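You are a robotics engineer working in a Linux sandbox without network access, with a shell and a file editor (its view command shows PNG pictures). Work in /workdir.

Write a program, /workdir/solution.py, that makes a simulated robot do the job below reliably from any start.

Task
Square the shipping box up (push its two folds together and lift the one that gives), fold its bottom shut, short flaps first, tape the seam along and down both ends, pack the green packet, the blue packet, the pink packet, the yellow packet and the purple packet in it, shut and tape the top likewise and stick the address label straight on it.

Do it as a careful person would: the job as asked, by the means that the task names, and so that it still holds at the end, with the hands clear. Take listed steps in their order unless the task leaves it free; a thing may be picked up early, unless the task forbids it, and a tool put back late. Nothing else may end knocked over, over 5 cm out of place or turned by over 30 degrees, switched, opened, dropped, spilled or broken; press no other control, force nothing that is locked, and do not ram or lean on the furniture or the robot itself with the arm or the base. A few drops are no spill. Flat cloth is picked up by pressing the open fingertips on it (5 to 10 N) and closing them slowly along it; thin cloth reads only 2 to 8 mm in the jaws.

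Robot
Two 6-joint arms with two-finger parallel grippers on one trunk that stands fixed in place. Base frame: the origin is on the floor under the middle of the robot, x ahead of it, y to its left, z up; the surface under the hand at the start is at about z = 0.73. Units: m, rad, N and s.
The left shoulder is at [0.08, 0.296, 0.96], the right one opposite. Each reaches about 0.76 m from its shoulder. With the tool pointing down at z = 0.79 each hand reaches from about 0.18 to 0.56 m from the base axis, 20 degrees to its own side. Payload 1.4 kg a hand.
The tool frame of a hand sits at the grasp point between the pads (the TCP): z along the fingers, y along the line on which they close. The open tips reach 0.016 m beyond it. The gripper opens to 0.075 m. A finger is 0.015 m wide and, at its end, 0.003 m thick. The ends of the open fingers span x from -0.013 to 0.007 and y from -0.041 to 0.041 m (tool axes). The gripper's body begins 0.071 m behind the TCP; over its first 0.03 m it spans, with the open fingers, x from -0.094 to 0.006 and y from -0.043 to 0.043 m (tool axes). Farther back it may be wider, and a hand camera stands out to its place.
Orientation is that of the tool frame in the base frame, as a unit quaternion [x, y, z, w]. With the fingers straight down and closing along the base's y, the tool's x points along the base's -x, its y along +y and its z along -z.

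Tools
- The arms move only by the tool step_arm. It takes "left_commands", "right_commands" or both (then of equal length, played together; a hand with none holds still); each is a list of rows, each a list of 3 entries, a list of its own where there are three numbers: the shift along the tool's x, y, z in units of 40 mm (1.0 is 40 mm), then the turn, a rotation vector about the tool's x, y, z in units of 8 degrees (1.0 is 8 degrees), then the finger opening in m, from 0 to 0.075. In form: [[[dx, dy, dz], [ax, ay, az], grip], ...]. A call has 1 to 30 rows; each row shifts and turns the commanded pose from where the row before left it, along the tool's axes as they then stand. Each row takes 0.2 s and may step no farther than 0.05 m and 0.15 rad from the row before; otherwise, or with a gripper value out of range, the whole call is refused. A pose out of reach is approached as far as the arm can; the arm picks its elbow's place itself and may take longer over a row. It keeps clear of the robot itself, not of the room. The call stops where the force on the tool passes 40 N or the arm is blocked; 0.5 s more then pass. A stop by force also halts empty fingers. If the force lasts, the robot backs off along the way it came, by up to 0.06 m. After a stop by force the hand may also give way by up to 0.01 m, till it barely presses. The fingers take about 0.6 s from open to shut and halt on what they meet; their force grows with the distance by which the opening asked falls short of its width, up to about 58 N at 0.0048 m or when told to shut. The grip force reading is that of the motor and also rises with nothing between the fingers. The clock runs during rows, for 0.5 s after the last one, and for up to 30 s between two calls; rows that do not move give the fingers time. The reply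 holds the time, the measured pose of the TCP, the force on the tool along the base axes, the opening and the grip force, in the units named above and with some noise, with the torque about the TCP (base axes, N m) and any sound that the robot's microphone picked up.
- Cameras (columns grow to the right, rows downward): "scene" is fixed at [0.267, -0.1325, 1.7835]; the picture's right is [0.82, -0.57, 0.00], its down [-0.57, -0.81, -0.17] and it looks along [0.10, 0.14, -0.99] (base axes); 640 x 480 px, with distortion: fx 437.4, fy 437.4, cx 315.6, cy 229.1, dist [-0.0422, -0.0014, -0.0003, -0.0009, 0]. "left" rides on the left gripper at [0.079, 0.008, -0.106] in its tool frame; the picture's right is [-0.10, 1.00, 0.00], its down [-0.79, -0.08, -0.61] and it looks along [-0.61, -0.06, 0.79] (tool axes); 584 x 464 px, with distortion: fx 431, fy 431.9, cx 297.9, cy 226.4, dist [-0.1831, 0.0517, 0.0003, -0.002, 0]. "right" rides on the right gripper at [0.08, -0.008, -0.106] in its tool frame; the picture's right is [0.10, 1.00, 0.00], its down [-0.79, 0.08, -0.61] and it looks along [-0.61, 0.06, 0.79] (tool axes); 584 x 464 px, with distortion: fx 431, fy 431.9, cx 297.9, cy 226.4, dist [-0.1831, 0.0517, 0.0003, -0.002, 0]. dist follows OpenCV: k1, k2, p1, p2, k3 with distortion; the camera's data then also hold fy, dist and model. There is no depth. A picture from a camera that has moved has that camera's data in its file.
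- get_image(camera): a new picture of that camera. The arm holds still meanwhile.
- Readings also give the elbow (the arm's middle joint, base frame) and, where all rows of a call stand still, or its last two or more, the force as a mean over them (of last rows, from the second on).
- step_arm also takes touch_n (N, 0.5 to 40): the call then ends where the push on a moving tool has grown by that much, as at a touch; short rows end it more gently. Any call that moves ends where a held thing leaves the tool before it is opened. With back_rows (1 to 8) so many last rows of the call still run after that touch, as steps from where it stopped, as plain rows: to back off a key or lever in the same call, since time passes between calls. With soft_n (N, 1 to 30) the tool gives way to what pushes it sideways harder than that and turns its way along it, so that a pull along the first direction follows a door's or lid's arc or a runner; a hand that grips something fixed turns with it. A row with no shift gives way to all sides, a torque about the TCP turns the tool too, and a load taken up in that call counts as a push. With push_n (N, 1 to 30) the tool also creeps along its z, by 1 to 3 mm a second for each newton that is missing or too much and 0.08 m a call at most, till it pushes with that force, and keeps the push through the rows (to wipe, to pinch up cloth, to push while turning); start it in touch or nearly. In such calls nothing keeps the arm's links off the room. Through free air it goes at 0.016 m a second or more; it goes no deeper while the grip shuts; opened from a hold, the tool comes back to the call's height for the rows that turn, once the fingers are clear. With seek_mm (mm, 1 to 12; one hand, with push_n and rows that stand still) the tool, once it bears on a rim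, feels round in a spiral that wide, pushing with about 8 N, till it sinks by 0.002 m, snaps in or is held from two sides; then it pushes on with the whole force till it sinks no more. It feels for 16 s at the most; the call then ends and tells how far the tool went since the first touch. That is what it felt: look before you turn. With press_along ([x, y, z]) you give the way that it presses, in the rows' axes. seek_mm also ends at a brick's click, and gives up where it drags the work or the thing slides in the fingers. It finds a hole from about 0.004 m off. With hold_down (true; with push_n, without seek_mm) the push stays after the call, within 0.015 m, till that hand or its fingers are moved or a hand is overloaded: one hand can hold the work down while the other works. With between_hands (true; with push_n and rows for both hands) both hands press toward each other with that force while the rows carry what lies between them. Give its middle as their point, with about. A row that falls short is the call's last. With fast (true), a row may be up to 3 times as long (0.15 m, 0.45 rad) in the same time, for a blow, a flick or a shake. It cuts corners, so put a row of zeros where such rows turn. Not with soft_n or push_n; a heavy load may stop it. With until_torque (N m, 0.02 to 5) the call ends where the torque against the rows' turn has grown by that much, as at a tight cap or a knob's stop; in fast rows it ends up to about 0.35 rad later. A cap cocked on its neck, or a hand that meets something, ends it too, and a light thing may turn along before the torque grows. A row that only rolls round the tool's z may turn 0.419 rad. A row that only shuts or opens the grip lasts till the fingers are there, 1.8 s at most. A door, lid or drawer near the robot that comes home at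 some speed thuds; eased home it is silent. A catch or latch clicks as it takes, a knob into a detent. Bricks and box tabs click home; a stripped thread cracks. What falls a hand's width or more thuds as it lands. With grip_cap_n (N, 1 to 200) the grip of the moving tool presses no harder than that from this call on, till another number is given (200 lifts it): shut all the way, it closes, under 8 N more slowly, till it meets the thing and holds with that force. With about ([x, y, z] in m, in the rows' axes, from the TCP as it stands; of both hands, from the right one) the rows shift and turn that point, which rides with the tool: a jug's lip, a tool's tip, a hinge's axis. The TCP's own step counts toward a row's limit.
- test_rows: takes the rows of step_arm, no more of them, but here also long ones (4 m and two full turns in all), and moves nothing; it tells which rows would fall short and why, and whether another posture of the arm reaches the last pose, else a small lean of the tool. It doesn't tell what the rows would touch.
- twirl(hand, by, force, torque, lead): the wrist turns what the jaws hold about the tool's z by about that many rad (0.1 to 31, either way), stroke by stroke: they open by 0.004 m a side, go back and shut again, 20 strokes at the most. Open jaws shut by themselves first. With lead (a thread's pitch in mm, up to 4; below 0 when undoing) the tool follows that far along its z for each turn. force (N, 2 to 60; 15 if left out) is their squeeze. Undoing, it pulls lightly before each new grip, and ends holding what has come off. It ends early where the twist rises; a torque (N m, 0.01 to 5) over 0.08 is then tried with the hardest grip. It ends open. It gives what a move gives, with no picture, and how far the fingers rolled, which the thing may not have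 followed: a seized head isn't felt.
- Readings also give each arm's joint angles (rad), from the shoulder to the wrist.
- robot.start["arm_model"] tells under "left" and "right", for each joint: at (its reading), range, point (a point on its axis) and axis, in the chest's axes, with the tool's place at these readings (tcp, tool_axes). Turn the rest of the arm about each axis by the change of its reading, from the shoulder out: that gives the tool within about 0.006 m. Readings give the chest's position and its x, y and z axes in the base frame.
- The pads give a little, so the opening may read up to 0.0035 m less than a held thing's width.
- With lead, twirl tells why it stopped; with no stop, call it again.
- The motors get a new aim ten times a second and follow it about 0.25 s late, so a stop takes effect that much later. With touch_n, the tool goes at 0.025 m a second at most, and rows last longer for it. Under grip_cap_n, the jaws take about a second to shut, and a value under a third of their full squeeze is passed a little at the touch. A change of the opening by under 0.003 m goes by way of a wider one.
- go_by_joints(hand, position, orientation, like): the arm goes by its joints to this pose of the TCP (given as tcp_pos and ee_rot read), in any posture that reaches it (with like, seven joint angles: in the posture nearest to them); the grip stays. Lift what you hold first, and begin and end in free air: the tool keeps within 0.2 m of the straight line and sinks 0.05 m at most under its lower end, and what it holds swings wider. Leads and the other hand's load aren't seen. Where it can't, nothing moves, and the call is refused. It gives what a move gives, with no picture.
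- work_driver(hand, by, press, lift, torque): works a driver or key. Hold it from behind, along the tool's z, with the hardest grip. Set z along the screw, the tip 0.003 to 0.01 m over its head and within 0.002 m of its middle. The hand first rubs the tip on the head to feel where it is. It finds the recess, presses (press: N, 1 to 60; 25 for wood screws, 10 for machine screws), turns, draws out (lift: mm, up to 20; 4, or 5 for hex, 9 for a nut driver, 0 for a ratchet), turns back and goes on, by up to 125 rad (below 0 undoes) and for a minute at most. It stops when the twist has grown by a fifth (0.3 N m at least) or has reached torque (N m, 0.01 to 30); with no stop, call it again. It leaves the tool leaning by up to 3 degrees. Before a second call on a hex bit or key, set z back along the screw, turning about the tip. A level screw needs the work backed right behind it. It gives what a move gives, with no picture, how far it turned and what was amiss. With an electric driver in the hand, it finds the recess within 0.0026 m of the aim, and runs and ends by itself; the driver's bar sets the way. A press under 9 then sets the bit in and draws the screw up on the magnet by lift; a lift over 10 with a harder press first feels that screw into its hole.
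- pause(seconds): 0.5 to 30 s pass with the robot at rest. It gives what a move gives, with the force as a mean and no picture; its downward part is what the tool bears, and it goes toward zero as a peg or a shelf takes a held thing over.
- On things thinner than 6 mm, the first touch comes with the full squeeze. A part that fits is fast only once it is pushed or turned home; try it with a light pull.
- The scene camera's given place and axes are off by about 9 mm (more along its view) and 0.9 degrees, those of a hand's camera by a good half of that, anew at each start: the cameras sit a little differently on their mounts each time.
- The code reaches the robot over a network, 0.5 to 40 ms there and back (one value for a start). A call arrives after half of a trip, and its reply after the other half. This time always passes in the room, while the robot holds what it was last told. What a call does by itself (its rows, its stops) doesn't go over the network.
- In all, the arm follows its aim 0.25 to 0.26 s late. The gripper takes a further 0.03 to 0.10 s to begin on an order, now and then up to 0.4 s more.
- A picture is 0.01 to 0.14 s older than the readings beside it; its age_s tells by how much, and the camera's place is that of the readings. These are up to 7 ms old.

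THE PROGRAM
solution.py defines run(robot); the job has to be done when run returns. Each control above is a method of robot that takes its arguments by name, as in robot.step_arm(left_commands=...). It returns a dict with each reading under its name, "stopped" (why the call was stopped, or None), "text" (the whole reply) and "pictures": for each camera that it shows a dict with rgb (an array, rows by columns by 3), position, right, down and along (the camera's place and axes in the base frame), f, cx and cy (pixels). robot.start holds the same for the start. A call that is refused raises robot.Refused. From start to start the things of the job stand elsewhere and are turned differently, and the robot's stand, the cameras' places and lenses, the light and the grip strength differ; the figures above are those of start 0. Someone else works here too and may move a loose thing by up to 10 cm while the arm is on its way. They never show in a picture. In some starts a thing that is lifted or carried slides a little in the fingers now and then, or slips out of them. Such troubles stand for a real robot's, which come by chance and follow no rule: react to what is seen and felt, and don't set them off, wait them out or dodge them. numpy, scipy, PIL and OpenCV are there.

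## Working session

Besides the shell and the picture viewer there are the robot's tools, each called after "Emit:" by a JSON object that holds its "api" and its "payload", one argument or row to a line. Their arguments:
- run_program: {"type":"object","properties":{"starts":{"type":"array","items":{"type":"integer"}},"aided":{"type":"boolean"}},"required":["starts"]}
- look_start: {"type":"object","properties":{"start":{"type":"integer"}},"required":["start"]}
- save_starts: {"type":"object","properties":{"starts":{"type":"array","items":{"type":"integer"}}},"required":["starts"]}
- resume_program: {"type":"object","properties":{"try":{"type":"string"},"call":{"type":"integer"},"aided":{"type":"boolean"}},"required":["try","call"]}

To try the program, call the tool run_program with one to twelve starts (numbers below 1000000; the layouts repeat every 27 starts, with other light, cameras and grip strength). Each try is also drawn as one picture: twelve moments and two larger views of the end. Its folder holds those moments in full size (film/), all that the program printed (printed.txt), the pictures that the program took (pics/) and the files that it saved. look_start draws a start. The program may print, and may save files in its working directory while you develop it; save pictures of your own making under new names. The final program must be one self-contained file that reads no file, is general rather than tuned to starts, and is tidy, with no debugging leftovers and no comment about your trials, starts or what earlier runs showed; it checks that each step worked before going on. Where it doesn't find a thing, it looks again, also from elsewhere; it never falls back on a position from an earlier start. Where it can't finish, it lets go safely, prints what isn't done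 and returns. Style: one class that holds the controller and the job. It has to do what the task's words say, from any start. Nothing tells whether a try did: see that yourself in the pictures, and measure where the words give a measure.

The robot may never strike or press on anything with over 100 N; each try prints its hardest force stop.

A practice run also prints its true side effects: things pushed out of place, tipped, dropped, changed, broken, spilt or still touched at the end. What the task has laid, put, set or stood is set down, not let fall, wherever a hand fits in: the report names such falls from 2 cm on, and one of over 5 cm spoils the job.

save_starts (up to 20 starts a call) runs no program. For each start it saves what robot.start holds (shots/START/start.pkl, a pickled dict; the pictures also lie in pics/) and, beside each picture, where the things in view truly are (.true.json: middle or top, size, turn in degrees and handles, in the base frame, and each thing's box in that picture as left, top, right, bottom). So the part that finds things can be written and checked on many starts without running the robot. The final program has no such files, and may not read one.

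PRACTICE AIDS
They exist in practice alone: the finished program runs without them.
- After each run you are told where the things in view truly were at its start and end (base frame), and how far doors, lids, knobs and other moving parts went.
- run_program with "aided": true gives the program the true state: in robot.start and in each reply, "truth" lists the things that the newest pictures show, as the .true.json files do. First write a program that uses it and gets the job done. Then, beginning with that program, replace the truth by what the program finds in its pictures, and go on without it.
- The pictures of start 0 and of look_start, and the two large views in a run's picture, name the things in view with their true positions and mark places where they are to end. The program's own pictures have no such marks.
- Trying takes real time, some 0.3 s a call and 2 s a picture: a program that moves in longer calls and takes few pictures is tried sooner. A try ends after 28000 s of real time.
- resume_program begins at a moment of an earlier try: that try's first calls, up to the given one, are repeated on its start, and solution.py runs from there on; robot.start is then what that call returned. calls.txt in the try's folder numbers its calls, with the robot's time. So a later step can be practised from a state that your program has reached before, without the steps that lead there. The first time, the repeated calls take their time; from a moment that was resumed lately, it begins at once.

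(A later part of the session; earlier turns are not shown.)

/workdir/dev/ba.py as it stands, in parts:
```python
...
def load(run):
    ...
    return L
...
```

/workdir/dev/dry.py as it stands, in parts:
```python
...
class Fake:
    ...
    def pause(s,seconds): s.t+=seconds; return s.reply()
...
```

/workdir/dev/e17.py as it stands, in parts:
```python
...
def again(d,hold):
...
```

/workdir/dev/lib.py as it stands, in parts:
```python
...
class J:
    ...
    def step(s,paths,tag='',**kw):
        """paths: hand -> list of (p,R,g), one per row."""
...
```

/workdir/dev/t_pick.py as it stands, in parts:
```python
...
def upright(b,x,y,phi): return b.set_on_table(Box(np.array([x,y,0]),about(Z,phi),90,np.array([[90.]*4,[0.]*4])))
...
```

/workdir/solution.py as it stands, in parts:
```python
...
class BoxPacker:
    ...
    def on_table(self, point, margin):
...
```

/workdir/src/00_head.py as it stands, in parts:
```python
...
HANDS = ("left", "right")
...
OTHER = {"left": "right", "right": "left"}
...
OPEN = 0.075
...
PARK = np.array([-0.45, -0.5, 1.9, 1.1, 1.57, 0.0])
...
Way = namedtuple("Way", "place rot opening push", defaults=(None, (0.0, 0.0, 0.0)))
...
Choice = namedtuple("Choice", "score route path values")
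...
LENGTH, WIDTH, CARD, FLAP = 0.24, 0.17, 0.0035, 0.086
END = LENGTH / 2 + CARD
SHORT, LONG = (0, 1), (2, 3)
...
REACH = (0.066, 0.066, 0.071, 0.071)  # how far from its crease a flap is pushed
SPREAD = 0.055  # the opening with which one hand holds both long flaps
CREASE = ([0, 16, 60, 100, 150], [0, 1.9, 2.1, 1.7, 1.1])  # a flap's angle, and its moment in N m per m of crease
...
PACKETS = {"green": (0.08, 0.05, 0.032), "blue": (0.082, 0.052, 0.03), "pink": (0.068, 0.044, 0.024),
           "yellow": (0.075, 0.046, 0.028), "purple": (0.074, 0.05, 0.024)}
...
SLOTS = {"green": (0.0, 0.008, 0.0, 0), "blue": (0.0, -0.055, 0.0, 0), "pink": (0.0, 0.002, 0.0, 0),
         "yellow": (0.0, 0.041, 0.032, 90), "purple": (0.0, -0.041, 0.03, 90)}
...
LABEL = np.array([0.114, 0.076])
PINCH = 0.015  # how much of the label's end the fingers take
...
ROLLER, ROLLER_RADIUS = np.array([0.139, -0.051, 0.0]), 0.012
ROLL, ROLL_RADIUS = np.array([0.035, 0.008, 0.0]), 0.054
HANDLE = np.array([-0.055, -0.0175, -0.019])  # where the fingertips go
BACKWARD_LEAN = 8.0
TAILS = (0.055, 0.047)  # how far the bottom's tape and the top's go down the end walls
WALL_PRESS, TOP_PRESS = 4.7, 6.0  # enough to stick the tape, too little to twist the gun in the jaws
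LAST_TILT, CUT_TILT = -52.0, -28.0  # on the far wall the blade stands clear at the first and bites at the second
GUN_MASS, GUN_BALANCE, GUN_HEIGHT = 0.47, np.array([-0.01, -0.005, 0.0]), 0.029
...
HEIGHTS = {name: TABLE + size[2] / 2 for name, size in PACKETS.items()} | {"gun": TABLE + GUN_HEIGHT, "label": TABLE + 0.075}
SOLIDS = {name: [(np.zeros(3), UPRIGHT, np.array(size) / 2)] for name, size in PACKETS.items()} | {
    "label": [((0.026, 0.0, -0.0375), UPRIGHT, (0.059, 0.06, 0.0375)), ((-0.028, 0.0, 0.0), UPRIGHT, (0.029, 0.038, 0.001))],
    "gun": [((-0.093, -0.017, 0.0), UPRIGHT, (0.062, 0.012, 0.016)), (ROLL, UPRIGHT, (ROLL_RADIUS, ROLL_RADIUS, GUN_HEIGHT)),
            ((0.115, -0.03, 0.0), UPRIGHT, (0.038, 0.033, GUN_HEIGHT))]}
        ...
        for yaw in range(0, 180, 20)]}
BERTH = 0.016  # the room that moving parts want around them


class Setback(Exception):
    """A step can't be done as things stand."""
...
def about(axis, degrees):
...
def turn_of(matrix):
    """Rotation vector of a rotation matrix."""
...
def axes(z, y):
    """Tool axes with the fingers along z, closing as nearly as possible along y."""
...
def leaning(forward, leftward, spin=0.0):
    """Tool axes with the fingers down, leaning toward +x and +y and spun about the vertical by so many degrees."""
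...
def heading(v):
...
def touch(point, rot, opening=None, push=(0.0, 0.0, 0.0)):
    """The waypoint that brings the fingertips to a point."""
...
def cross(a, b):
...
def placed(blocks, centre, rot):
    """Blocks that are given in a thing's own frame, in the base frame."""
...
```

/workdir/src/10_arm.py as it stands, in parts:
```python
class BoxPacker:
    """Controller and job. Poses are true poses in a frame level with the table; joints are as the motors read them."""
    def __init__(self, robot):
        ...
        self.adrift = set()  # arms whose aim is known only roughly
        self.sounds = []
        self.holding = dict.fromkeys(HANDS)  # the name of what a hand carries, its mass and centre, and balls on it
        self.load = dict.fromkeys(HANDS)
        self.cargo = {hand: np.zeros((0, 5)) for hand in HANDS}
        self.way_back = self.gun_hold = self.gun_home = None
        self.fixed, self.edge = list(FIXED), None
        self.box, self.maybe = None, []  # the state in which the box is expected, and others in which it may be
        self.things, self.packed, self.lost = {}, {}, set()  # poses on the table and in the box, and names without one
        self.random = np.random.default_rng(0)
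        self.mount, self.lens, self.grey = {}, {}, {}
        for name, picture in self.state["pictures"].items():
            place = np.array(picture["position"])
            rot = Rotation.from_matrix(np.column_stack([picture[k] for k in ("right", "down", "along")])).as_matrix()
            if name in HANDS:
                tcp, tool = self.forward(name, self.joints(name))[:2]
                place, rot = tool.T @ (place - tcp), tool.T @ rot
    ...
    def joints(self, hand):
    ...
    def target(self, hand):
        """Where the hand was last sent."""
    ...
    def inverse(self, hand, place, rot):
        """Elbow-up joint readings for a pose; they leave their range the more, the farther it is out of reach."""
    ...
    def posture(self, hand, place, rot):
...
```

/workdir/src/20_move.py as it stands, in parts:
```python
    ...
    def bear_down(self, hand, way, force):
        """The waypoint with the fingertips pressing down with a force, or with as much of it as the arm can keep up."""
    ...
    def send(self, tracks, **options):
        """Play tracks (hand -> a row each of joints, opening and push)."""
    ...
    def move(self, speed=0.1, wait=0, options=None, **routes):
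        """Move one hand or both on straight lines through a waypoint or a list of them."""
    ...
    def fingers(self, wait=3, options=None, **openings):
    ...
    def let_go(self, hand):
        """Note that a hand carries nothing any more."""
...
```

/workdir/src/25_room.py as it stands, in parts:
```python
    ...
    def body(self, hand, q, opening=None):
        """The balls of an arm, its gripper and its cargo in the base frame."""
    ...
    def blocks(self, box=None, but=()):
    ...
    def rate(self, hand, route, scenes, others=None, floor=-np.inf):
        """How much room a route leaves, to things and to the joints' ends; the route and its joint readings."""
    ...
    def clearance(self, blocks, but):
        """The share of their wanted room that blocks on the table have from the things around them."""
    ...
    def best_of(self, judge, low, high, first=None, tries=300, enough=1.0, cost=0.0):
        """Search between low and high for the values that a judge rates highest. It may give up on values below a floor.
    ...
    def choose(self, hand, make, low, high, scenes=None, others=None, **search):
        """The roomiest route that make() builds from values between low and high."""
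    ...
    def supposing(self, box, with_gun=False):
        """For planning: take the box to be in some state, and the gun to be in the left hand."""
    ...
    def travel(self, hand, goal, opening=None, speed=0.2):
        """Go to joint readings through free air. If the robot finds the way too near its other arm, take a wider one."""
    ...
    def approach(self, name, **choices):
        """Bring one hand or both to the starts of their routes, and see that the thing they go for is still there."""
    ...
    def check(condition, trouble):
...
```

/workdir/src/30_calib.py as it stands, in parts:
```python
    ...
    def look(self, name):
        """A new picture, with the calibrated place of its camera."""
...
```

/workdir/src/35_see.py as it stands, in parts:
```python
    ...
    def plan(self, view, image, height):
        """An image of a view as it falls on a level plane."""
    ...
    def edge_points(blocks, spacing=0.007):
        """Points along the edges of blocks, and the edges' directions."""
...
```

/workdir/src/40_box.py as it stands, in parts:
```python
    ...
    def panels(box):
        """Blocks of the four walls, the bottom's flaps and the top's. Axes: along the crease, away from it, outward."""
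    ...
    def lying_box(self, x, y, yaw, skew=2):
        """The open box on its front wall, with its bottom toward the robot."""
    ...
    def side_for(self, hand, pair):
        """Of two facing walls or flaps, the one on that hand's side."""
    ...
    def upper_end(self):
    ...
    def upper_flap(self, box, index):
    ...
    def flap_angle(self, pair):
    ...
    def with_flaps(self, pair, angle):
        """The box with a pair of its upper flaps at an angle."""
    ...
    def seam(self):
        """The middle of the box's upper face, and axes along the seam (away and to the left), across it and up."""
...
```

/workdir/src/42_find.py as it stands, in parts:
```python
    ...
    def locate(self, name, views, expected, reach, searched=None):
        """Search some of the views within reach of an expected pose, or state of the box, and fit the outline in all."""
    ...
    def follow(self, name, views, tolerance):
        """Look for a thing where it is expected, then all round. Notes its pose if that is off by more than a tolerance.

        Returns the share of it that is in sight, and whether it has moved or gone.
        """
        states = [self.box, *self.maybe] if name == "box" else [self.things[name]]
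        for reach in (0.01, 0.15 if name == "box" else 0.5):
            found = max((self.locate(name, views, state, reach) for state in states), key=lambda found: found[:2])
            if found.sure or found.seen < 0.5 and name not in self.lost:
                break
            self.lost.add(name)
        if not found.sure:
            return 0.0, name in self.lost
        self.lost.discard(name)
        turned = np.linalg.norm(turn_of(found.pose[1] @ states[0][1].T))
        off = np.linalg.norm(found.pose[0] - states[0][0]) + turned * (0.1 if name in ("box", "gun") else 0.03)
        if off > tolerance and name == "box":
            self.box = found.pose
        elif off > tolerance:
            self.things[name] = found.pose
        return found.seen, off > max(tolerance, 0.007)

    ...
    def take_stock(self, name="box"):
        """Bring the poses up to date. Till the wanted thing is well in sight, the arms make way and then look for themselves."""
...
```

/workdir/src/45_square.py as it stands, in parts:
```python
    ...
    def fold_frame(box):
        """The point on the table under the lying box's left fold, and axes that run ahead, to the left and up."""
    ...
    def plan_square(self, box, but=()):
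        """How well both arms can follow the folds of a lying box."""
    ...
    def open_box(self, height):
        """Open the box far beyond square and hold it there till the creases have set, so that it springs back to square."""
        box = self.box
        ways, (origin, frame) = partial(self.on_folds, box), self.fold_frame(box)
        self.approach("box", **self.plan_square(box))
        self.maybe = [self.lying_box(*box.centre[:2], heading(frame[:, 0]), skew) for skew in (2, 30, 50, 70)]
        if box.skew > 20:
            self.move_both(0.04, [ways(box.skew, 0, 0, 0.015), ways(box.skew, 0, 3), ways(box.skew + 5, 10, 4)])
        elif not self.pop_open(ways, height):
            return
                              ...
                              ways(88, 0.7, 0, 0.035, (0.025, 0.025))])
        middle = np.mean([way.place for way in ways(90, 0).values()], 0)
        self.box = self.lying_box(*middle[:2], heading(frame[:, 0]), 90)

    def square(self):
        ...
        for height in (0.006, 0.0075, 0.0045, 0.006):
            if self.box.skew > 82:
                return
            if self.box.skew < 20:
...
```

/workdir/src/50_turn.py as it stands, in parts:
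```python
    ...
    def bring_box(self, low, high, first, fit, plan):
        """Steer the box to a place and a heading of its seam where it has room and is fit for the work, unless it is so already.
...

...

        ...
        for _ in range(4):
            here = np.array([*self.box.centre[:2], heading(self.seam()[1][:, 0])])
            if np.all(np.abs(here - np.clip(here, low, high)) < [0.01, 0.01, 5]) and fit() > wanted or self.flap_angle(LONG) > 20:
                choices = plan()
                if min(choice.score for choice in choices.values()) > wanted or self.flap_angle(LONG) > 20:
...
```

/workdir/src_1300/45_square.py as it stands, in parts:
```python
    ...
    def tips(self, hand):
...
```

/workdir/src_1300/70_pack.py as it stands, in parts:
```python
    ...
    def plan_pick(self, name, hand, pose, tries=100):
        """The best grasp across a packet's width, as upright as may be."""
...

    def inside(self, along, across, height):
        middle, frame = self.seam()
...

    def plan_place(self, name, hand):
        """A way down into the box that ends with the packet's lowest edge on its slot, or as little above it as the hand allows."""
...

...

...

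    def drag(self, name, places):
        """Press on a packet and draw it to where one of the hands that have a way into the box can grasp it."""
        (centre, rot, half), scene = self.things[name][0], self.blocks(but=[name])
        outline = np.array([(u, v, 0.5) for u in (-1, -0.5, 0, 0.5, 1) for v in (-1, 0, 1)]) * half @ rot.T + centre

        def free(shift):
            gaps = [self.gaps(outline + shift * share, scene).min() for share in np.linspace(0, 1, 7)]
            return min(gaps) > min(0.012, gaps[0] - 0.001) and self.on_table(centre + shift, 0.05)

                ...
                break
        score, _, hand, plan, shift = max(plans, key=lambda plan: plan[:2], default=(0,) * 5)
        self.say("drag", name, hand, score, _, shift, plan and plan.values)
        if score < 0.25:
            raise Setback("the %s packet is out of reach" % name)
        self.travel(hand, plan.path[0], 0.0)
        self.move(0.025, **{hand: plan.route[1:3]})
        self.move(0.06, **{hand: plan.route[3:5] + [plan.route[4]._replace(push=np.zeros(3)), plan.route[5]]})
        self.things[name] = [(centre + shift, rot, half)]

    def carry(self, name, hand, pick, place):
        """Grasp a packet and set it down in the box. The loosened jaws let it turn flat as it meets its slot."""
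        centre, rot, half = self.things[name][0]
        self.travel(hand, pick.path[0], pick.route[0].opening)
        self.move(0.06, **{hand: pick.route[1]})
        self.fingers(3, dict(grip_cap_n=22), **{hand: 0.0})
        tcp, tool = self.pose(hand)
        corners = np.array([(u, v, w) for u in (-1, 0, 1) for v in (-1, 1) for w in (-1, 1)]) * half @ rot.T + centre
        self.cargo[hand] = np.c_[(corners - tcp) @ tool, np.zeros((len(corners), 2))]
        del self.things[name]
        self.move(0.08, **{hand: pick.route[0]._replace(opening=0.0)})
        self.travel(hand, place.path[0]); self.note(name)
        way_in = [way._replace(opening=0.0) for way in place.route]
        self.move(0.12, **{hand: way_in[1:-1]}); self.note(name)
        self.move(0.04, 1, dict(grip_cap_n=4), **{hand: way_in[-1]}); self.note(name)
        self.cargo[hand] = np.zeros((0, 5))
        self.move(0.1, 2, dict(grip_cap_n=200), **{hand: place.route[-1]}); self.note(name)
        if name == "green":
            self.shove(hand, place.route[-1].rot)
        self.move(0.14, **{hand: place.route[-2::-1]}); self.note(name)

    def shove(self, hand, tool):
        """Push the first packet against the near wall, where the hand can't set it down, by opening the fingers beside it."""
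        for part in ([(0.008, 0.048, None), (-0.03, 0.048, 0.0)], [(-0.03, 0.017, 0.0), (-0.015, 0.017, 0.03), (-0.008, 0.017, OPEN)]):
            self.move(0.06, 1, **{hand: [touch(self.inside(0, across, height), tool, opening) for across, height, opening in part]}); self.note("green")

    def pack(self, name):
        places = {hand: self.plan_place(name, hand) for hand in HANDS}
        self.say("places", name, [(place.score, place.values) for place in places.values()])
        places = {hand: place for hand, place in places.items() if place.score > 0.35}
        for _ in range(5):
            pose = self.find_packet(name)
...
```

```bash
cd /workdir; python3 - <<'E'
def sub(f,a,b,n=1):
    s=open('src/'+f).read(); assert s.count(a)>=1,(f,a); open('src/'+f,'w').write(s.replace(a,b) if n==0 else s.replace(a,b,n))
sub('45_square.py','''        box = self.box
        ways, (origin, frame) = partial(self.on_folds, box), self.fold_frame(box)
        self.approach("box", **self.plan_square(box))
        self.maybe = [self.lying_box(*box.centre[:2], heading(frame[:, 0]), skew) for skew in (2, 30, 50, 70)]
''','''        box, ways = self.box, partial(self.on_folds, self.box)
        self.approach("box", **self.plan_square(box))
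        self.maybe = [self.lying_box(*np.mean([way.place[:2] for way in ways(skew, 0).values()], 0), heading(box.rot[:, 0]) - 90, skew)
                      for skew in (2, 30, 50, 70, 110, 90)]
''')
sub('45_square.py','''        middle = np.mean([way.place for way in ways(90, 0).values()], 0)
        self.box = self.lying_box(*middle[:2], heading(frame[:, 0]), 90)
''','''        self.box = self.maybe.pop()
''')
E
cat > src/55_flaps.py <<'E'

    # ---------------------------------------------------------------- flaps

    def fold_tracks(self, pair, onward):
        """States of the box as two facing flaps fold together, and for each hand the point of its flap and the push on it.

        The pushes cancel. They trail the flaps' turn, so that the flap that stands more upright bears the greater moment.
        """
        angles = np.maximum((0, 0, 14, 30, 48, *onward), self.flap_angle(pair))
        states, reach = [self.with_flaps(pair, angle) for angle in angles], REACH[pair[0]]
        tracks = {hand: [] for hand in HANDS}
        for k, (state, angle) in enumerate(zip(states, angles)):
            for hand in HANDS:
                centre, rot, half = self.upper_flap(state, self.side_for(hand, pair))
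                push = rot @ [0, np.interp(angle, [0, 30, 60, 100], [0.1, 0.5, 0.5, 0.0]), -1] * np.interp(angle, *CREASE) * (k > 1)
                tracks[hand].append((centre + rot @ [0, reach - FLAP / 2, 0.003 if k else 0.025], push * 2 * half[0] / reach))
        return states, tracks

    def bend(self, hand, pair):
        """How far a flap is folded, by the place of the fingertips on it."""
        centre, rot, _ = self.upper_flap(self.with_flaps(pair, 0), self.side_for(hand, pair))
        _, up, outward = (self.tips(hand) - centre) @ rot + Y * FLAP / 2
        return np.degrees(np.arctan2(-outward, up))

    def plan_fold(self, hand, pair, states, track, others):
        """A route on which the shut fingertips follow a track on their flap."""
        outward = self.panels(self.box)[self.side_for(hand, pair)][1][:, 2]
        along = cross(Z, outward)
        angles = np.array([state.flaps[self.upper_end(), pair[0]] for state in states])

        def route(spin, twist, *leans):
            inward, sideways = np.interp(angles, [0, 92, 145], leans[:3]), np.interp(angles, [0, 92, 145], leans[3:])
            return [touch(point, about(outward, sideways[k]) @ about(along, inward[k]) @ axes(-Z, along)
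                          @ about(Z, spin + twist * angles[k] / angles[-1]), 0.0, push) for k, (point, push) in enumerate(track)]

        scenes, plans = [self.blocks(state) for state in states], []
        for spin in (165, 90, 150, 0, -90):
            plans.append(self.choose(hand, route, [spin - 45, -40, 40, 10, -15, -45, -45, -30], [spin + 45, 40, 70, 60, 40, 45, 45, 30],
                                     scenes, others, first=[spin, 0, 52, 40, 18, 0, 0, 0], tries=250))
            if plans[-1].score > 0.85:
                break
        return max(plans, key=lambda plan: plan.score)

    def plan_short(self):
        """Routes for both hands; the first keeps to its own side of the box."""
        states, tracks = self.fold_tracks(SHORT, (72, 92, (92 + OVERFOLD) / 2, OVERFOLD))
        middle, frame = self.seam()
        fence = np.array([(*middle + frame @ [0.016, b, h], 0, 0) for b in np.arange(-0.08, 0.09, 0.02) for h in np.arange(0, 0.2, 0.02)])
        right = self.plan_fold("right", SHORT, states, tracks["right"], [fence] * len(states))
        return dict(right=right, left=self.plan_fold("left", SHORT, states, tracks["left"], [self.body("right", q, 0.0) for q in right.path]))

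    def fold_short(self):
        """Fold both short flaps and hold them far down inside till they stay."""
        self.take_stock()
        if self.flap_angle(SHORT) >= 90:
            return
        choices = self.bring_box([0.32, 0.04, 68], [0.41, 0.22, 100], (0.36, 0.11, 82), lambda: 1.0, self.plan_short)
        self.approach("box", **choices)
        routes, hold = {hand: choice.route for hand, choice in choices.items()}, 15 if self.flap_angle(SHORT) else 10
        self.move(0.07, **{hand: route[1:] for hand, route in routes.items()})
        bends = [self.bend(hand, SHORT) for hand in HANDS]
        bent = min(bends) > OVERFOLD - 14
        if bent:
            self.state = self.robot.pause(seconds=hold)
        self.box = self.with_flaps(SHORT, 90)._replace(skew=90) if bent else self.with_flaps(SHORT, 0.5 * min(bends))
        self.move(0.1, **{hand: [way._replace(push=np.zeros(3)) for way in route[-2:3:-1] + route[:1] * (hold > 10)]
                          for hand, route in routes.items()})
        self.check(bent, "the short flaps don't go down")

    def astride(self, point, slant, pitch, push=np.zeros(3), opening=0.0, tilt=0.0):
        """The right hand with its right fingertip on a point and the other, raised by a tilt, toward the far side of the seam."""
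        tool = self.seam()[1] @ about(Z, slant) @ about(X, tilt) @ about(Y, 90 + pitch)
        return touch(point + tool[:, 1] * opening / 2, tool, opening, np.r_[push, cross(tool @ [0, -opening / 2, 0.015], push)])

    def plan_long(self):
        """Routes for both hands; the right one ends with its fingers spread on both flaps, clear of the tape's start.

        Fingertips stick on card, so the hand tilts to lift the one that travels as the fingers spread.
        """
        states, tracks = self.fold_tracks(LONG, (68, 90, 90, 90, 90))
        along = self.seam()[1][:, 0]
        shares = [state.flaps[self.upper_end(), LONG[0]] / 90 for state in states]
        openings, tilts = [0.0] * (len(states) - 2) + [SPREAD] * 2, [0] * (len(states) - 3) + [10, 10, 0]

        def route(shift, slant, pitch, first_slant, first_pitch):
            return [self.astride(point + along * shift, np.interp(share, [0, 1], [first_slant, slant]),
                                 np.interp(share, [0, 1], [first_pitch, pitch]), push * (1 + 0.015 * tilt), opening, tilt)
                    for (point, push), share, opening, tilt in zip(tracks["right"], shares, openings, tilts)]

        right = self.choose("right", route, [0.0, 42, 42, 55, 10], [0.08, 54, 75, 90, 25], [self.blocks(state) for state in states],
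                            [None] * (len(states) - 1) + [self.gun_sweep(slice(5))], first=[0.05, 50, 62, 65, 18], tries=400,
                            cost=np.array([1, 0.003, 0.008, 0, 0]))
        left = self.plan_fold("left", LONG, states, [(point + along * right.values[0], push) for point, push in tracks["left"]],
                              [self.body("right", q, opening) for q, opening in zip(right.path, openings)])
        return dict(right=right, left=left)

    def fold_long(self, choices):
        """Fold both long flaps and leave the right hand holding them. They catch on short flaps that have sprung back."""
        self.approach("box", **choices)
        left, right = choices["left"].route, choices["right"].route
        self.move(0.06, left=left[1:5], right=right[1:5])
        if min(self.bend(hand, LONG) for hand in HANDS) < 25:
            self.move(0.08, left=left[1::-1], right=right[1::-1])
            self.box = self.with_flaps(SHORT, 65)
            raise Setback("the long flaps catch on the short ones")
        sprung = self.with_flaps(LONG, max(self.flap_angle(LONG), 40))
        self.box, self.maybe = self.with_flaps(LONG, 90), [sprung]
        self.move(0.06, left=left[5:7], right=right[5:7])
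        self.check(min(self.bend(hand, LONG) for hand in HANDS) > 75, "the long flaps don't shut")
        self.move(0.06, right=[Way(*(a + (b - a) * share for a, b in zip(*right[7:9]))) for share in np.minimum(np.arange(8) / 5, 1)]
                  + [self.bear_down("right", right[-1], 13.5)])
        off = left[-1]._replace(push=np.zeros(3))
        self.move(0.06, left=[off, off._replace(place=off.place - off.rot[:, 2] * 0.02 + Z * 0.01)])
E
cat > src/60_gun.py <<'E'

    # ---------------------------------------------------------------- the tape gun

    @staticmethod
    def gun_grasp(lean, backward):
        """The TCP and the tool's axes in the gun's frame."""
        return touch(HANDLE, leaning(lean, 0, 180 * backward))[:2]

    def hold_gun(self, place, tool):
        """Note that the left hand holds the gun, with its TCP and its axes so in the gun's frame."""
        ring = np.array([(np.cos(a), np.sin(a), 0) for a in np.arange(0, 6.28, 0.524)])
        outline = np.vstack([ROLL + ring * ROLL_RADIUS, [(0.1, -0.05, 0), (0.127, -0.026, 0), (-0.02, -0.035, 0)]])
        points = np.vstack([outline + Z * GUN_HEIGHT, outline - Z * GUN_HEIGHT])
        want = np.minimum(BERTH, 0.06 * np.linalg.norm((points - ROLLER)[:, :2], axis=1))
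        balls = np.vstack([np.c_[points, 0 * want, want], [(*ROLLER + Z * z, ROLLER_RADIUS, 0) for z in (-0.018, 0.018)],
                           [(u, -0.0175, 0, 0.016, 0.01) for u in (-0.14, -0.11, -0.08)]])
        balls[:, :3] = (balls[:, :3] - place) @ tool
        self.gun_hold, self.holding["left"], self.cargo["left"] = (place, tool), "gun", balls
        self.load["left"] = (GUN_MASS, (GUN_BALANCE - place) @ tool)

    def gun_way(self, place, rot, point=np.zeros(3), push=np.zeros(3)):
        """The waypoint that brings a point of the held gun to a place, pushing there."""
        arm = rot @ (point - self.gun_hold[0])
        return Way(place - arm, rot @ self.gun_hold[1], 0.0, np.r_[push, cross(arm, push)])

    def gun_pose(self):
        place, tool = self.pose("left")
        rot = tool @ self.gun_hold[1].T
        return place - rot @ self.gun_hold[0], rot

    def plan_grasps(self, *grasps, floor=-np.inf):
        """The route through grasps of the gun, each from above; they are given as its pose, a lean and whether it is backward."""
        route = [Way(centre + rot @ place + Z * height, rot @ tool, 0.05)
                 for (centre, rot), *grasp in grasps for place, tool in [self.gun_grasp(*grasp)] for height in (0.07, 0.0)]
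        return self.rate("left", route, [self.blocks(but=["gun"])] * len(route), None, floor)

    def take_gun(self, choice):
        """Grasp the gun by its handle and lift it."""
        self.approach("gun", left=choice)
        centre, rot = self.things["gun"]
        self.move(0.08, left=choice.route[1])
        self.fingers(5, left=0.0)
        self.check(0.015 < self.state["left_finger_gap"] < 0.028, "the fingers have missed the gun's handle")
        place, tool = self.pose("left")
        place, tool = rot.T @ (place - centre), rot.T @ tool
        self.hold_gun(np.array([place[0], HANDLE[1], place[2]]), axes(tool[:, 2] * [1, 0, 1], Y * tool[1, 1]))
        self.move(0.05, left=self.gun_way(centre + Z * 0.05, rot))

    def lay_gun(self, centre, rot):
        self.travel("left", self.posture("left", *self.gun_way(centre + Z * 0.05, rot)[:2]), speed=0.15)
        self.move(0.06, left=self.gun_way(centre + Z * 0.012, rot))
        self.move(0.02, left=self.gun_way(centre - Z * 0.002, rot))
        centre, rot = self.gun_pose()
        self.things["gun"] = np.r_[centre[:2], HEIGHTS["gun"]], about(Z, heading(rot[:, 0]))
        self.let_go("left")
        self.fingers(2, left=0.0)
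        self.fingers(4, left=0.05)
        place, tool = self.target("left")
        self.move(0.08, left=Way(place + Z * 0.07, tool))

    def stow_gun(self, left_of):
        """See that the gun lies to the left of a line and, if that can be, so that the hand can take it backward for taping."""
        def outline(pose):
            return self.edge_points(placed(SOLIDS["gun"], *pose), 0.025)[0]

        def pose(x, y, yaw):
            centre, rot = np.array([x, 0.0, HEIGHTS["gun"]]), about(Z, yaw)
            return centre + Y * (left_of + y - outline((centre, rot))[:, 1].min()), rot

        def judge(backward, floor, lean, *values):
            there = pose(*values)
            room = min(self.clearance(placed(SOLIDS["gun"], *there), ["gun"]), (outline(there)[:, 0].min() - self.edge) / BERTH)
            score, route, path = self.plan_grasps((here, lean, False), (there, lean, False), *[(there, BACKWARD_LEAN, True)] * backward,
                                                  floor=np.inf if room < floor else floor)
            return min(score, room), route, path

        here = self.things["gun"]
        clear = outline(here)[:, 1].min() > left_of - 0.025
        if clear and self.plan_grasps((here, BACKWARD_LEAN, True))[0] > 0.5:
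            return
        for backward in (True, False)[:1 if clear else 2]:
            choice = self.best_of(partial(judge, backward), [0, 0.33, 0, -100], [45, 0.58, 0.08, 30], [20, 0.48, 0, -30], 400)
            if choice.score > 0.5:
                self.take_gun(choice)
                self.lay_gun(*pose(*choice.values[1:]))
                return
        self.check(clear, "there is no place for the gun")

    def return_gun(self):
        """Put the gun back where it lay."""
        def judge(floor, lean):
            return self.plan_grasps((self.things["gun"], lean, False), (self.gun_home, lean, False), floor=floor)

        def off():
            return [np.linalg.norm(part) for part in (self.things["gun"][0] - self.gun_home[0], turn_of(self.things["gun"][1] @ self.gun_home[1].T))]

        for _ in range(3):
            self.take_stock("gun")
            if np.all(np.less(off(), (0.02, 0.2))):
                return
            self.take_gun(self.best_of(judge, [0], [45], [20], 30))
            self.lay_gun(*self.gun_home)
        raise Setback("the gun doesn't get back to its place")
E
cat > src/65_tape.py <<'E'

    # ---------------------------------------------------------------- taping

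    def roller_way(self, along, height, tilt, normal=0.0, force=0.0):
        """The gun, nose down and tilted, with its roller on a point of the box; the surface's normal is turned from upright."""
        middle, frame = self.seam()
        outward = frame @ about(Y, normal) @ Z
        rot = frame @ about(Y, -tilt) @ np.column_stack([-Z, -X, Y])
        return self.gun_way(middle + frame @ [along, 0, height] + outward * ROLLER_RADIUS, rot, ROLLER, -outward * force)

    def tape_route(self):
        """The gun's poses from the near wall over the top to the far wall, the cut and the way back."""
        tail = TAILS[self.upper_end()]
        return [self.roller_way(*place) for place in (
            (-END - 0.014, -tail, 0, -90), (-END, -tail, 0, -90), (-END, 0.008, 0, -90), (-END + 0.03, 0, 0), (-0.06, 0, 0),
            (0, 0, -10), (0.06, 0, -25), (0.085, 0, LAST_TILT), (END + 0.015, 0, LAST_TILT), (END, -tail, LAST_TILT, 90),
            (END + 0.02, -tail, CUT_TILT, 90), (END + 0.02, 0.015, CUT_TILT, 90))]

    def tape_room(self):
        """How much room the gun and its arm would have to tape the box where it stands."""
        with self.supposing(self.with_flaps([0, 1, 2, 3], 90), True):
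            route = self.tape_route()
            return self.rate("left", route, [self.blocks()] * len(route))[0]

    def gun_sweep(self, part):
        """The balls that the left arm and the gun fill on a part of the taping route."""
        with self.supposing(self.box, True):
            return np.vstack([self.body("left", self.inverse("left", *way[:2]), 0.022) for way in self.tape_route()[part]])

    def plan_hold(self):
        """A way for the right hand to hold the box down beside the gun's track."""
        middle, frame = self.seam()

        def route(along, *angles):
            return [self.astride(middle + frame @ [along, -0.062, height], *angles) for height in (0.025, 0.002)]

        return self.choose("right", route, [-0.04, 40, 30], [0.03, 110, 70], [self.blocks(self.with_flaps([0, 1, 2, 3], 90))] * 2,
                           [self.gun_sweep(slice(4, None))] * 2, first=[-0.03, 85, 35])

    def roller(self):
        """Where the roller's axle is, along the seam, across it and above it."""
        (middle, frame), (centre, rot) = self.seam(), self.gun_pose()
        return (centre + rot @ ROLLER - middle) @ frame

    def roll_tape(self, speed, *places):
        """Roll through places on the box. Returns what was heard: tape rips off the roll, and a strip ends with a snap."""
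        self.sounds = []
        self.move(speed, left=[self.roller_way(*place) for place in places])
        return self.sounds

    def tape_seam(self):
        """Roll the tape up the near wall, along the seam and down the far wall, and cut it. The right hand holds the box."""
        tail, hold = TAILS[self.upper_end()], self.plan_hold()
        self.travel("left", self.posture("left", *self.tape_route()[0][:2]), speed=0.15)
        near = self.roll_tape(0.03, (-END, -tail, 0, -90), (-END, -tail, 0, -90, WALL_PRESS))
        near += self.roll_tape(0.04, (-END, -0.01, 0, -90, WALL_PRESS), (-END, 0.008, 0, -90, 2.5))
        self.check(self.roller()[0] > -END - 0.006, "the roller didn't get onto the box")
        top = self.roll_tape(0.05, (-END + 0.03, 0, 0, 0, TOP_PRESS), (-0.06, 0, 0, 0, TOP_PRESS))
        self.check("rip" in top, "the tape doesn't take")
        self.maybe = []
        place, tool = self.target("right")
        self.move(0.12, right=[Way(place, tool), Way(place + Z * 0.02, tool), hold.route[0], self.bear_down("right", hold.route[1], 12)])
        top += self.roll_tape(0.05, (0, 0, -10, 0, TOP_PRESS), (0.06, 0, -25, 0, TOP_PRESS), (0.085, 0, LAST_TILT, 0, TOP_PRESS))
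        lead = self.roller()[0] - 0.085
        top += self.roll_tape(0.04, (END - lead, 0, LAST_TILT, 0, TOP_PRESS), (END + 0.012 - lead, 0, LAST_TILT, 0, 4.5))
        self.check(self.roller()[2] < 0.003, "the roller didn't get over the far edge")
        far = self.roll_tape(0.04, (END, -0.02, LAST_TILT, 90), (END, -0.02, LAST_TILT, 90, WALL_PRESS), (END, -tail, LAST_TILT, 90, WALL_PRESS))
        self.roll_tape(0.04, (END, -tail, CUT_TILT, 90, 2.0))
        self.move(0.08, left=self.tape_route()[-2:])
        self.move(0.12, right=hold.route[::-1])
        return "rip" in near and "rip" in far and top.count("rip") >= 6 and "snap" not in top

    def seal(self):
        """Shut the long flaps of the upper end over the short ones and tape them."""
        self.fold_short()
        choices = self.bring_box([0.3, 0.03, 15], [0.47, 0.22, 50], ((0.39, 0.06, 25), (0.433, 0.09, 30))[self.upper_end()],
                                 self.tape_room, lambda: dict(self.plan_long(), hold=self.plan_hold()))
        self.stow_gun(self.box.centre[1] + 0.32)
        self.fold_long({hand: choices[hand] for hand in ("right", "left")})
        self.take_gun(Choice(*self.plan_grasps((self.things["gun"], BACKWARD_LEAN, True)), None))
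        whole = self.tape_seam()
        self.lay_gun(*self.things["gun"])
        self.check(whole, "the tape has a gap")
E
python3 - <<'E'
s=open('/workdir/src/70_pack.py').read()
a=s.index('    def inside'); b=s.index('    def plan_place'); s=s[:a]+s[b:]
s=s.replace('''        (centre, rot, half), scene = self.things[name][0], self.blocks(but=[name])
''','''        (centre, rot), half, scene = self.things[name], np.array(PACKETS[name]) / 2, self.blocks(but=[name])
''').replace('self.on_table(centre + shift, 0.05)','centre[0] + shift[0] > self.edge + 0.05')
a=s.index('        score, _, hand, plan, shift = max')
s=s[:a]+'''        score, _, hand, plan, shift = max(plans, key=lambda plan: plan[:2], default=(0,) * 5)
        self.check(score > 0.25, "the %s packet is out of reach" % name)
        self.approach(name, **{hand: plan})
        self.move(0.025, **{hand: plan.route[1:3]})
        self.move(0.06, **{hand: plan.route[3:5] + [plan.route[4]._replace(push=np.zeros(3)), plan.route[5]]})
        self.things[name] = (centre + shift, rot)
        self.take_stock(name)

    def grasp(self, name, hand, pick):
        """Grasp a packet and lift it."""
        self.approach(name, **{hand: pick})
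        self.move(0.06, **{hand: pick.route[1]})
        self.fingers(3, dict(grip_cap_n=22), **{hand: 0.0})
        self.check(abs(self.state[hand + "_finger_gap"] - PACKETS[name][1]) < 0.008, "the fingers have missed the %s packet" % name)
        (centre, rot), (tcp, tool) = self.things[name], self.pose(hand)
        corners = np.array([(u, v, w) for u in (-1, 0, 1) for v in (-1, 1) for w in (-1, 1)]) * PACKETS[name] / 2 @ rot.T + centre
        self.holding[hand], self.way_back = name, pick
        self.cargo[hand] = np.c_[(corners - tcp) @ tool, np.zeros((len(corners), 2))]
        self.move(0.08, **{hand: pick.route[0]._replace(opening=0.0)})

    def set_down(self, hand, place):
        """Set a packet down along a route, and open the fingers. The loosened jaws let it turn flat as it lands."""
        self.travel(hand, place.path[0])
        way_in = [way._replace(opening=0.0) for way in place.route]
        self.move(0.12, **{hand: way_in[:-1]})
        self.move(0.04, 1, dict(grip_cap_n=4), **{hand: way_in[-1]})
        self.let_go(hand)
        self.move(0.1, 2, dict(grip_cap_n=200), **{hand: place.route[-1]})

    def shove(self, hand, tool):
        """Push the first packet against the near wall, where the hand can't set it down, by opening the fingers beside it."""
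        for part in ([(0.008, 0.048, None), (-0.03, 0.048, 0.0)], [(-0.03, 0.017, 0.0), (-0.015, 0.017, 0.03), (-0.008, 0.017, OPEN)]):
            self.move(0.06, 1, **{hand: [touch(self.inside(0, across, height), tool, opening) for across, height, opening in part]})

    def in_box(self, name):
        return np.all(np.abs((self.things[name][0] - self.box.centre) @ self.box.rot)[:2] < (LENGTH / 2, WIDTH / 2))

    def fetch(self, name):
        """Carry a packet from the table into its slot, with whichever hand does it best."""
        places = {hand: self.plan_place(name, hand) for hand in HANDS}
        places = {hand: place for hand, place in places.items() if place.score > 0.35}
        self.check(places, "there is no way into the box for the %s packet" % name)
        for _ in range(4):
            picks = {hand: self.plan_pick(name, hand, self.things[name]) for hand in places}
            hand = max(picks, key=lambda hand: min(picks[hand].score, places[hand].score + 0.2))
            if picks[hand].score > 0.5:
                break
            self.drag(name, places)
        self.travel(OTHER[hand], PARK)
        self.grasp(name, hand, picks[hand])
        self.set_down(hand, places[hand])
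        along, across, height, turned = SLOTS[name]
        if name == "green":
            self.shove(hand, places[hand].route[-1].rot)
            across = (WIDTH - PACKETS[name][1]) / 2 - 0.002
        self.things[name] = self.inside(along, across, height + PACKETS[name][2] / 2), self.seam()[1] @ about(Z, turned)
        self.move(0.14, **{hand: places[hand].route[-2::-1]})

    def pack(self, name):
        """See a packet into the box."""
        self.take_stock()
        if not self.packed and not self.in_box(name):
            self.bring_box([0.33, 0.05, 68], [0.39, 0.2, 88], (0.35, 0.09, 80), lambda: 1.0, self.plan_short)
        if name in self.lost:
            self.take_stock(name)
        if not self.in_box(name):
            self.fetch(name)
        self.take_stock(name)
        self.check(self.in_box(name), "the %s packet isn't in the box" % name)
        centre, rot = self.things.pop(name)
        self.packed[name] = (self.box.rot.T @ (centre - self.box.centre), self.box.rot.T @ rot)
'''
open('/workdir/src/70_pack.py','w').write(s)
s=open('/workdir/src/00_head.py').read()
s=s.replace('''SPREAD = ''','''OVERFOLD = 144  # the angle at which the short flaps are held, so that they spring back to shut
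SPREAD = ''')
open('/workdir/src/00_head.py','w').write(s)
E
cat > src/75_label.py <<'E'

    # ---------------------------------------------------------------- the label

    @staticmethod
    def nip(point, frame, pitch, opening):
        """The jaws one above the other, pitched down along the frame's x, with the lower fingertip on a point."""
        tool = frame @ about(Y, 90 + pitch) @ about(Z, -90)
        return touch(point + tool[:, 1] * np.sign(tool[2, 1]) * opening / 2, tool, opening)

    def take_label(self):
        """Pinch the end that overhangs the feeder and peel the label off."""
        centre, rot = self.things["label"]

        def route(pitch):
            return [self.nip(centre + rot @ [along - LABEL[0] / 2, 0, height], rot, pitch, opening) for along, height, opening in (
                (-0.025, -0.018, 0.045), (PINCH - 0.002, -0.02, 0.045), (PINCH - 0.001, -0.004, 0.02), (PINCH - 0.001, -0.002, 0.0),
                (PINCH + 0.02, 0.07, 0.0), (PINCH + 0.02, 0.13, 0.0))]

        choice = self.choose("right", route, [38], [72], [self.blocks(but=["label"])] * 6, first=[40], tries=40, cost=0.01)
        self.approach("label", right=choice)
        self.move(0.035, 3, right=choice.route[1:4])
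        self.move(0.05, right=choice.route[4:])
        self.travel("right", PARK, speed=0.15)
        self.check(not self.locate("label", [self.look("scene")], self.things["label"], 0.01).sure, "the label is still on its feeder")
        self.fixed += placed(SOLIDS["label"][:1], *self.things.pop("label"))
        self.holding["right"] = "label"

    def stick_label(self):
        """Lay the label on a long flap, free end first, press it down, let go and pat it all over. Returns its pose."""
        (middle, frame), free = self.seam(), LABEL[0] - PINCH

        def laying(spot, pitch):
            return [self.nip(spot + frame @ (X * (LABEL[0] / 2 - back) - about(Y, angle) @ X * free + Z * up), frame, pitch, opening)
                    for angle, back, up, opening in ((55, 0, 0.04, 0), (55, 0, 0, 0), (40, 0, 0, 0), (25, 0, 0, 0), (8, 0, 0, 0),
                                                     (8, 0, 0, 0.016), (8, 0.035, 0, 0.016), (8, 0.05, 0.05, 0.016))]

        def patting(spot, *angles):
            return [touch(spot + frame @ [along, 0, up], frame @ leaning(*angles), 0.04)
                    for along in (0.03, 0.0, -0.025, -0.045, 0.045) for up in (0.025, 0.001)]

        plans = []
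        for side in (1, -1):
            spot = middle + frame @ Y * side * 0.041
            lay = self.choose("right", partial(laying, spot), [36], [52], first=[40], tries=12, cost=0.02)
            pat = self.choose("left", partial(patting, spot), [-30, -45, -15], [30, 10, 15], first=[-10, -10, 0], cost=0.003,
                              others=[self.body("right", lay.path[5], 0.016)] * 2 + [None] * 8, tries=100)
            plans.append((min(lay.score, pat.score, 0.7) + 0.05 * side, spot, lay, pat))
        _, spot, lay, pat = max(plans, key=lambda plan: plan[0])
        self.approach("box", right=lay)
        self.move(0.04, right=lay.route[1:5])
        self.travel("left", pat.path[0], 0.04)
        for k, (over, on) in enumerate(zip(pat.route[::2], pat.route[1::2])):
            self.move(0.1, left=over)
            self.move(0.04, 1, left=[on, self.bear_down("left", on, 6)])
            if k == 0:
                self.let_go("right")
                self.things["label"] = spot, frame
                self.move(0.05, 3, right=lay.route[5])
                self.move(0.05, right=lay.route[6:])
                self.travel("right", PARK)
            self.move(0.06, left=[on, over])

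    def label_box(self):
        """Stick the label on the box's top, and see that it lies there straight."""
        self.take_stock()
        if "label" in self.things and not self.in_box("label"):
            self.take_label()
        if self.holding["right"]:
            self.stick_label()
        self.take_stock("label")
        self.check(self.in_box("label") and abs(self.things["label"][1][:, 0] @ self.box.rot[:, 1]) < 0.15, "the label isn't straight on the box")
E
cat > src/80_job.py <<'E'

    # ---------------------------------------------------------------- the job

    def recover(self):
        """Take the strain off the arms, draw them back, put down what they still hold and park them."""
        for hand, name in self.holding.items():
            if name in self.things and self.state[hand + "_finger_gap"] < 0.01:
                self.lost.add(name)
                self.let_go(hand)
        with suppress(Setback):
            self.send({hand: [(self.joints(hand), 0.0 if self.holding[hand] else max(self.state[hand + "_finger_gap"] + 0.008, 0.02)
                               if self.state[hand + "_finger_gap"] < 0.06 else OPEN, np.zeros(6))] * 5 for hand in HANDS}, grip_cap_n=200)
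        for hand in HANDS:
            place, rot = self.target(hand)
            if np.abs(self.goal[hand] - PARK).max() > 0.1:
                with suppress(Setback):
                    self.move(0.08, **{hand: Way(place - rot[:, 2] * 0.025 + Z * 0.02, rot)})
        if self.maybe and self.flap_angle(LONG) > 20:
            self.box, self.maybe = self.maybe[0], [self.box]
        for hand in sorted(HANDS, key=lambda hand: self.holding[hand] is not None):
            if self.holding[hand] == "gun":
                self.lay_gun(*self.things["gun"])
            elif self.holding[hand] in PACKETS:
                self.set_down(hand, self.way_back)
            self.travel(hand, PARK)

    def attempt(self, title, step):
        """Carry out a step; after a setback, recover and try it again. Returns whether it worked."""
        for count in range(TRIES):
            try:
                if count:
                    self.recover()
                step()
                return True
            except Setback as trouble:
                print("%s: %s" % (title, trouble))
        with suppress(Setback):
            self.recover()
        return False

    def work(self):
        steps = [("finding the things", self.get_bearings), ("squaring the box", self.stand_on_top), ("sealing the bottom", self.seal),
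                 ("turning the box over", self.turn_over), *(("packing the %s packet" % name, partial(self.pack, name)) for name in PACKETS),
                 ("sealing the top", self.seal), ("sticking the label", self.label_box)]
        while steps and self.attempt(*steps[0]):
            del steps[0]
        if self.gun_home and not self.attempt("putting the gun back", self.return_gun):
            steps.append(("putting the gun back", None))
        self.attempt("clearing the hands", self.park)
        print("Not done: " + ", ".join(title for title, _ in steps) if steps else "The box is packed, taped and labelled.")


def run(robot):
    BoxPacker(robot).work()
E
python3 - <<'E'
s=open('/workdir/src/00_head.py').read()
s=s.replace('''BERTH = 0.016  # the room that moving parts want around them
''','''BERTH = 0.016  # the room that moving parts want around them
TRIES = 5  # of each step of the job
''')
open('/workdir/src/00_head.py','w').write(s)
E
python3 -c "exec(open('dev/core.py').read())"; python3 -m pyflakes --version
```

```text
python3.13: No module named pyflakes
```

```bash
cd /workdir; ls runs/052_start27 runs/052_start27/pics | head -40; df -h . | tail -1; python3 - <<'E'
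def sub(f,a,b,n=1):
    s=open('src/'+f).read(); assert s.count(a)>=1,(f,a); open('src/'+f,'w').write(s.replace(a,b) if n==0 else s.replace(a,b,n))
sub('65_tape.py','> -END - 0.006,','> -END,')
sub('65_tape.py','''        self.maybe = []
''','''        self.springy = False
''')
sub('55_flaps.py','''        sprung = self.with_flaps(LONG, max(self.flap_angle(LONG), 40))
        self.box, self.maybe = self.with_flaps(LONG, 90), [sprung]
''','''        self.box, self.springy = self.with_flaps(LONG, 90), self.flap_angle(LONG) < 90
''')
sub('80_job.py','''        if self.maybe and self.flap_angle(LONG) > 20:
            self.box, self.maybe = self.maybe[0], [self.box]
''','''        if self.springy:
            self.box, self.springy = self.with_flaps(LONG, 40), False
''')
sub('10_arm.py','''        self.things, self.packed''','''        self.springy = False  # whether only a hand keeps the long flaps shut
        self.things, self.packed''')
sub('42_find.py','''        for reach in (0.01, 0.15 if name == "box" else 0.5):
            found = max((self.locate(name, views, state, reach) for state in states), key=lambda found: found[:2])
''','''        dropped = states if name == "box" else [(np.r_[states[0][0][:2], HEIGHTS[name]], states[0][1])]
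        for guesses, reach in ((states, 0.01), (dropped, 0.15 if name == "box" else 0.5)):
            found = max((self.locate(name, views, guess, reach) for guess in guesses), key=lambda found: found[:2])
''')
sub('45_square.py','''            if self.box.skew > 82:
                return''','''            if self.box.skew > 82 or abs(self.box.rot[2, 2]) > 0.5:
                return''')
sub('50_turn.py','''            here = np.array([*self.box.centre[:2], heading(self.seam()[1][:, 0])])
            if np.all(np.abs(here - np.clip(here, low, high)) < [0.01, 0.01, 5]) and fit() > wanted or self.flap_angle(LONG) > 20:
''','''            if fit() > wanted or self.flap_angle(LONG) > 20:
''')
sub('70_pack.py','''            self.bring_box([0.33, 0.05, 68], [0.39, 0.2, 88], (0.35, 0.09, 80), lambda: 1.0, self.plan_short)
''','''            self.bring_box([0.32, 0.05, 68], [0.4, 0.2, 90], (0.35, 0.09, 80), self.pack_room, self.plan_short)
''')
sub('70_pack.py','''    def fetch(''','''    def pack_room(self):
        """How well the box stands for packing: across the robot's front, where both hands reach down into it."""
        off = np.abs([self.box.centre[0] - 0.355, self.box.centre[1] - 0.09, heading(self.seam()[1][:, 0]) - 79]) / [0.03, 0.06, 8]
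        return 1.5 - 0.5 * off.max()

    def fetch(''')
E
```

```text
runs/052_start27:
calls.txt
ck_end.pkl
ck_toured.pkl
film
film.png
log.txt
pics
printed.txt
rec.pkl
solution.py
v0002_scene.png
v0004_left.png
v0006_left.png
v0008_left.png
v0010_left.png
v0012_left.png
v0014_left.png
v0016_left.png
v0018_left.png
v0020_left.png
v0022_left.png
v0025_right.png
v0027_right.png
v0029_right.png
v0031_right.png
v0033_right.png
v0035_right.png
v0037_right.png
v0039_right.png
v0041_right.png
v0043_scene.png

runs/052_start27/pics:
000_left.json
000_left.png
000_right.json
000_right.png
000_scene.json
000_scene.png
/dev/vda        252G  2.9G   79G   4% /
```

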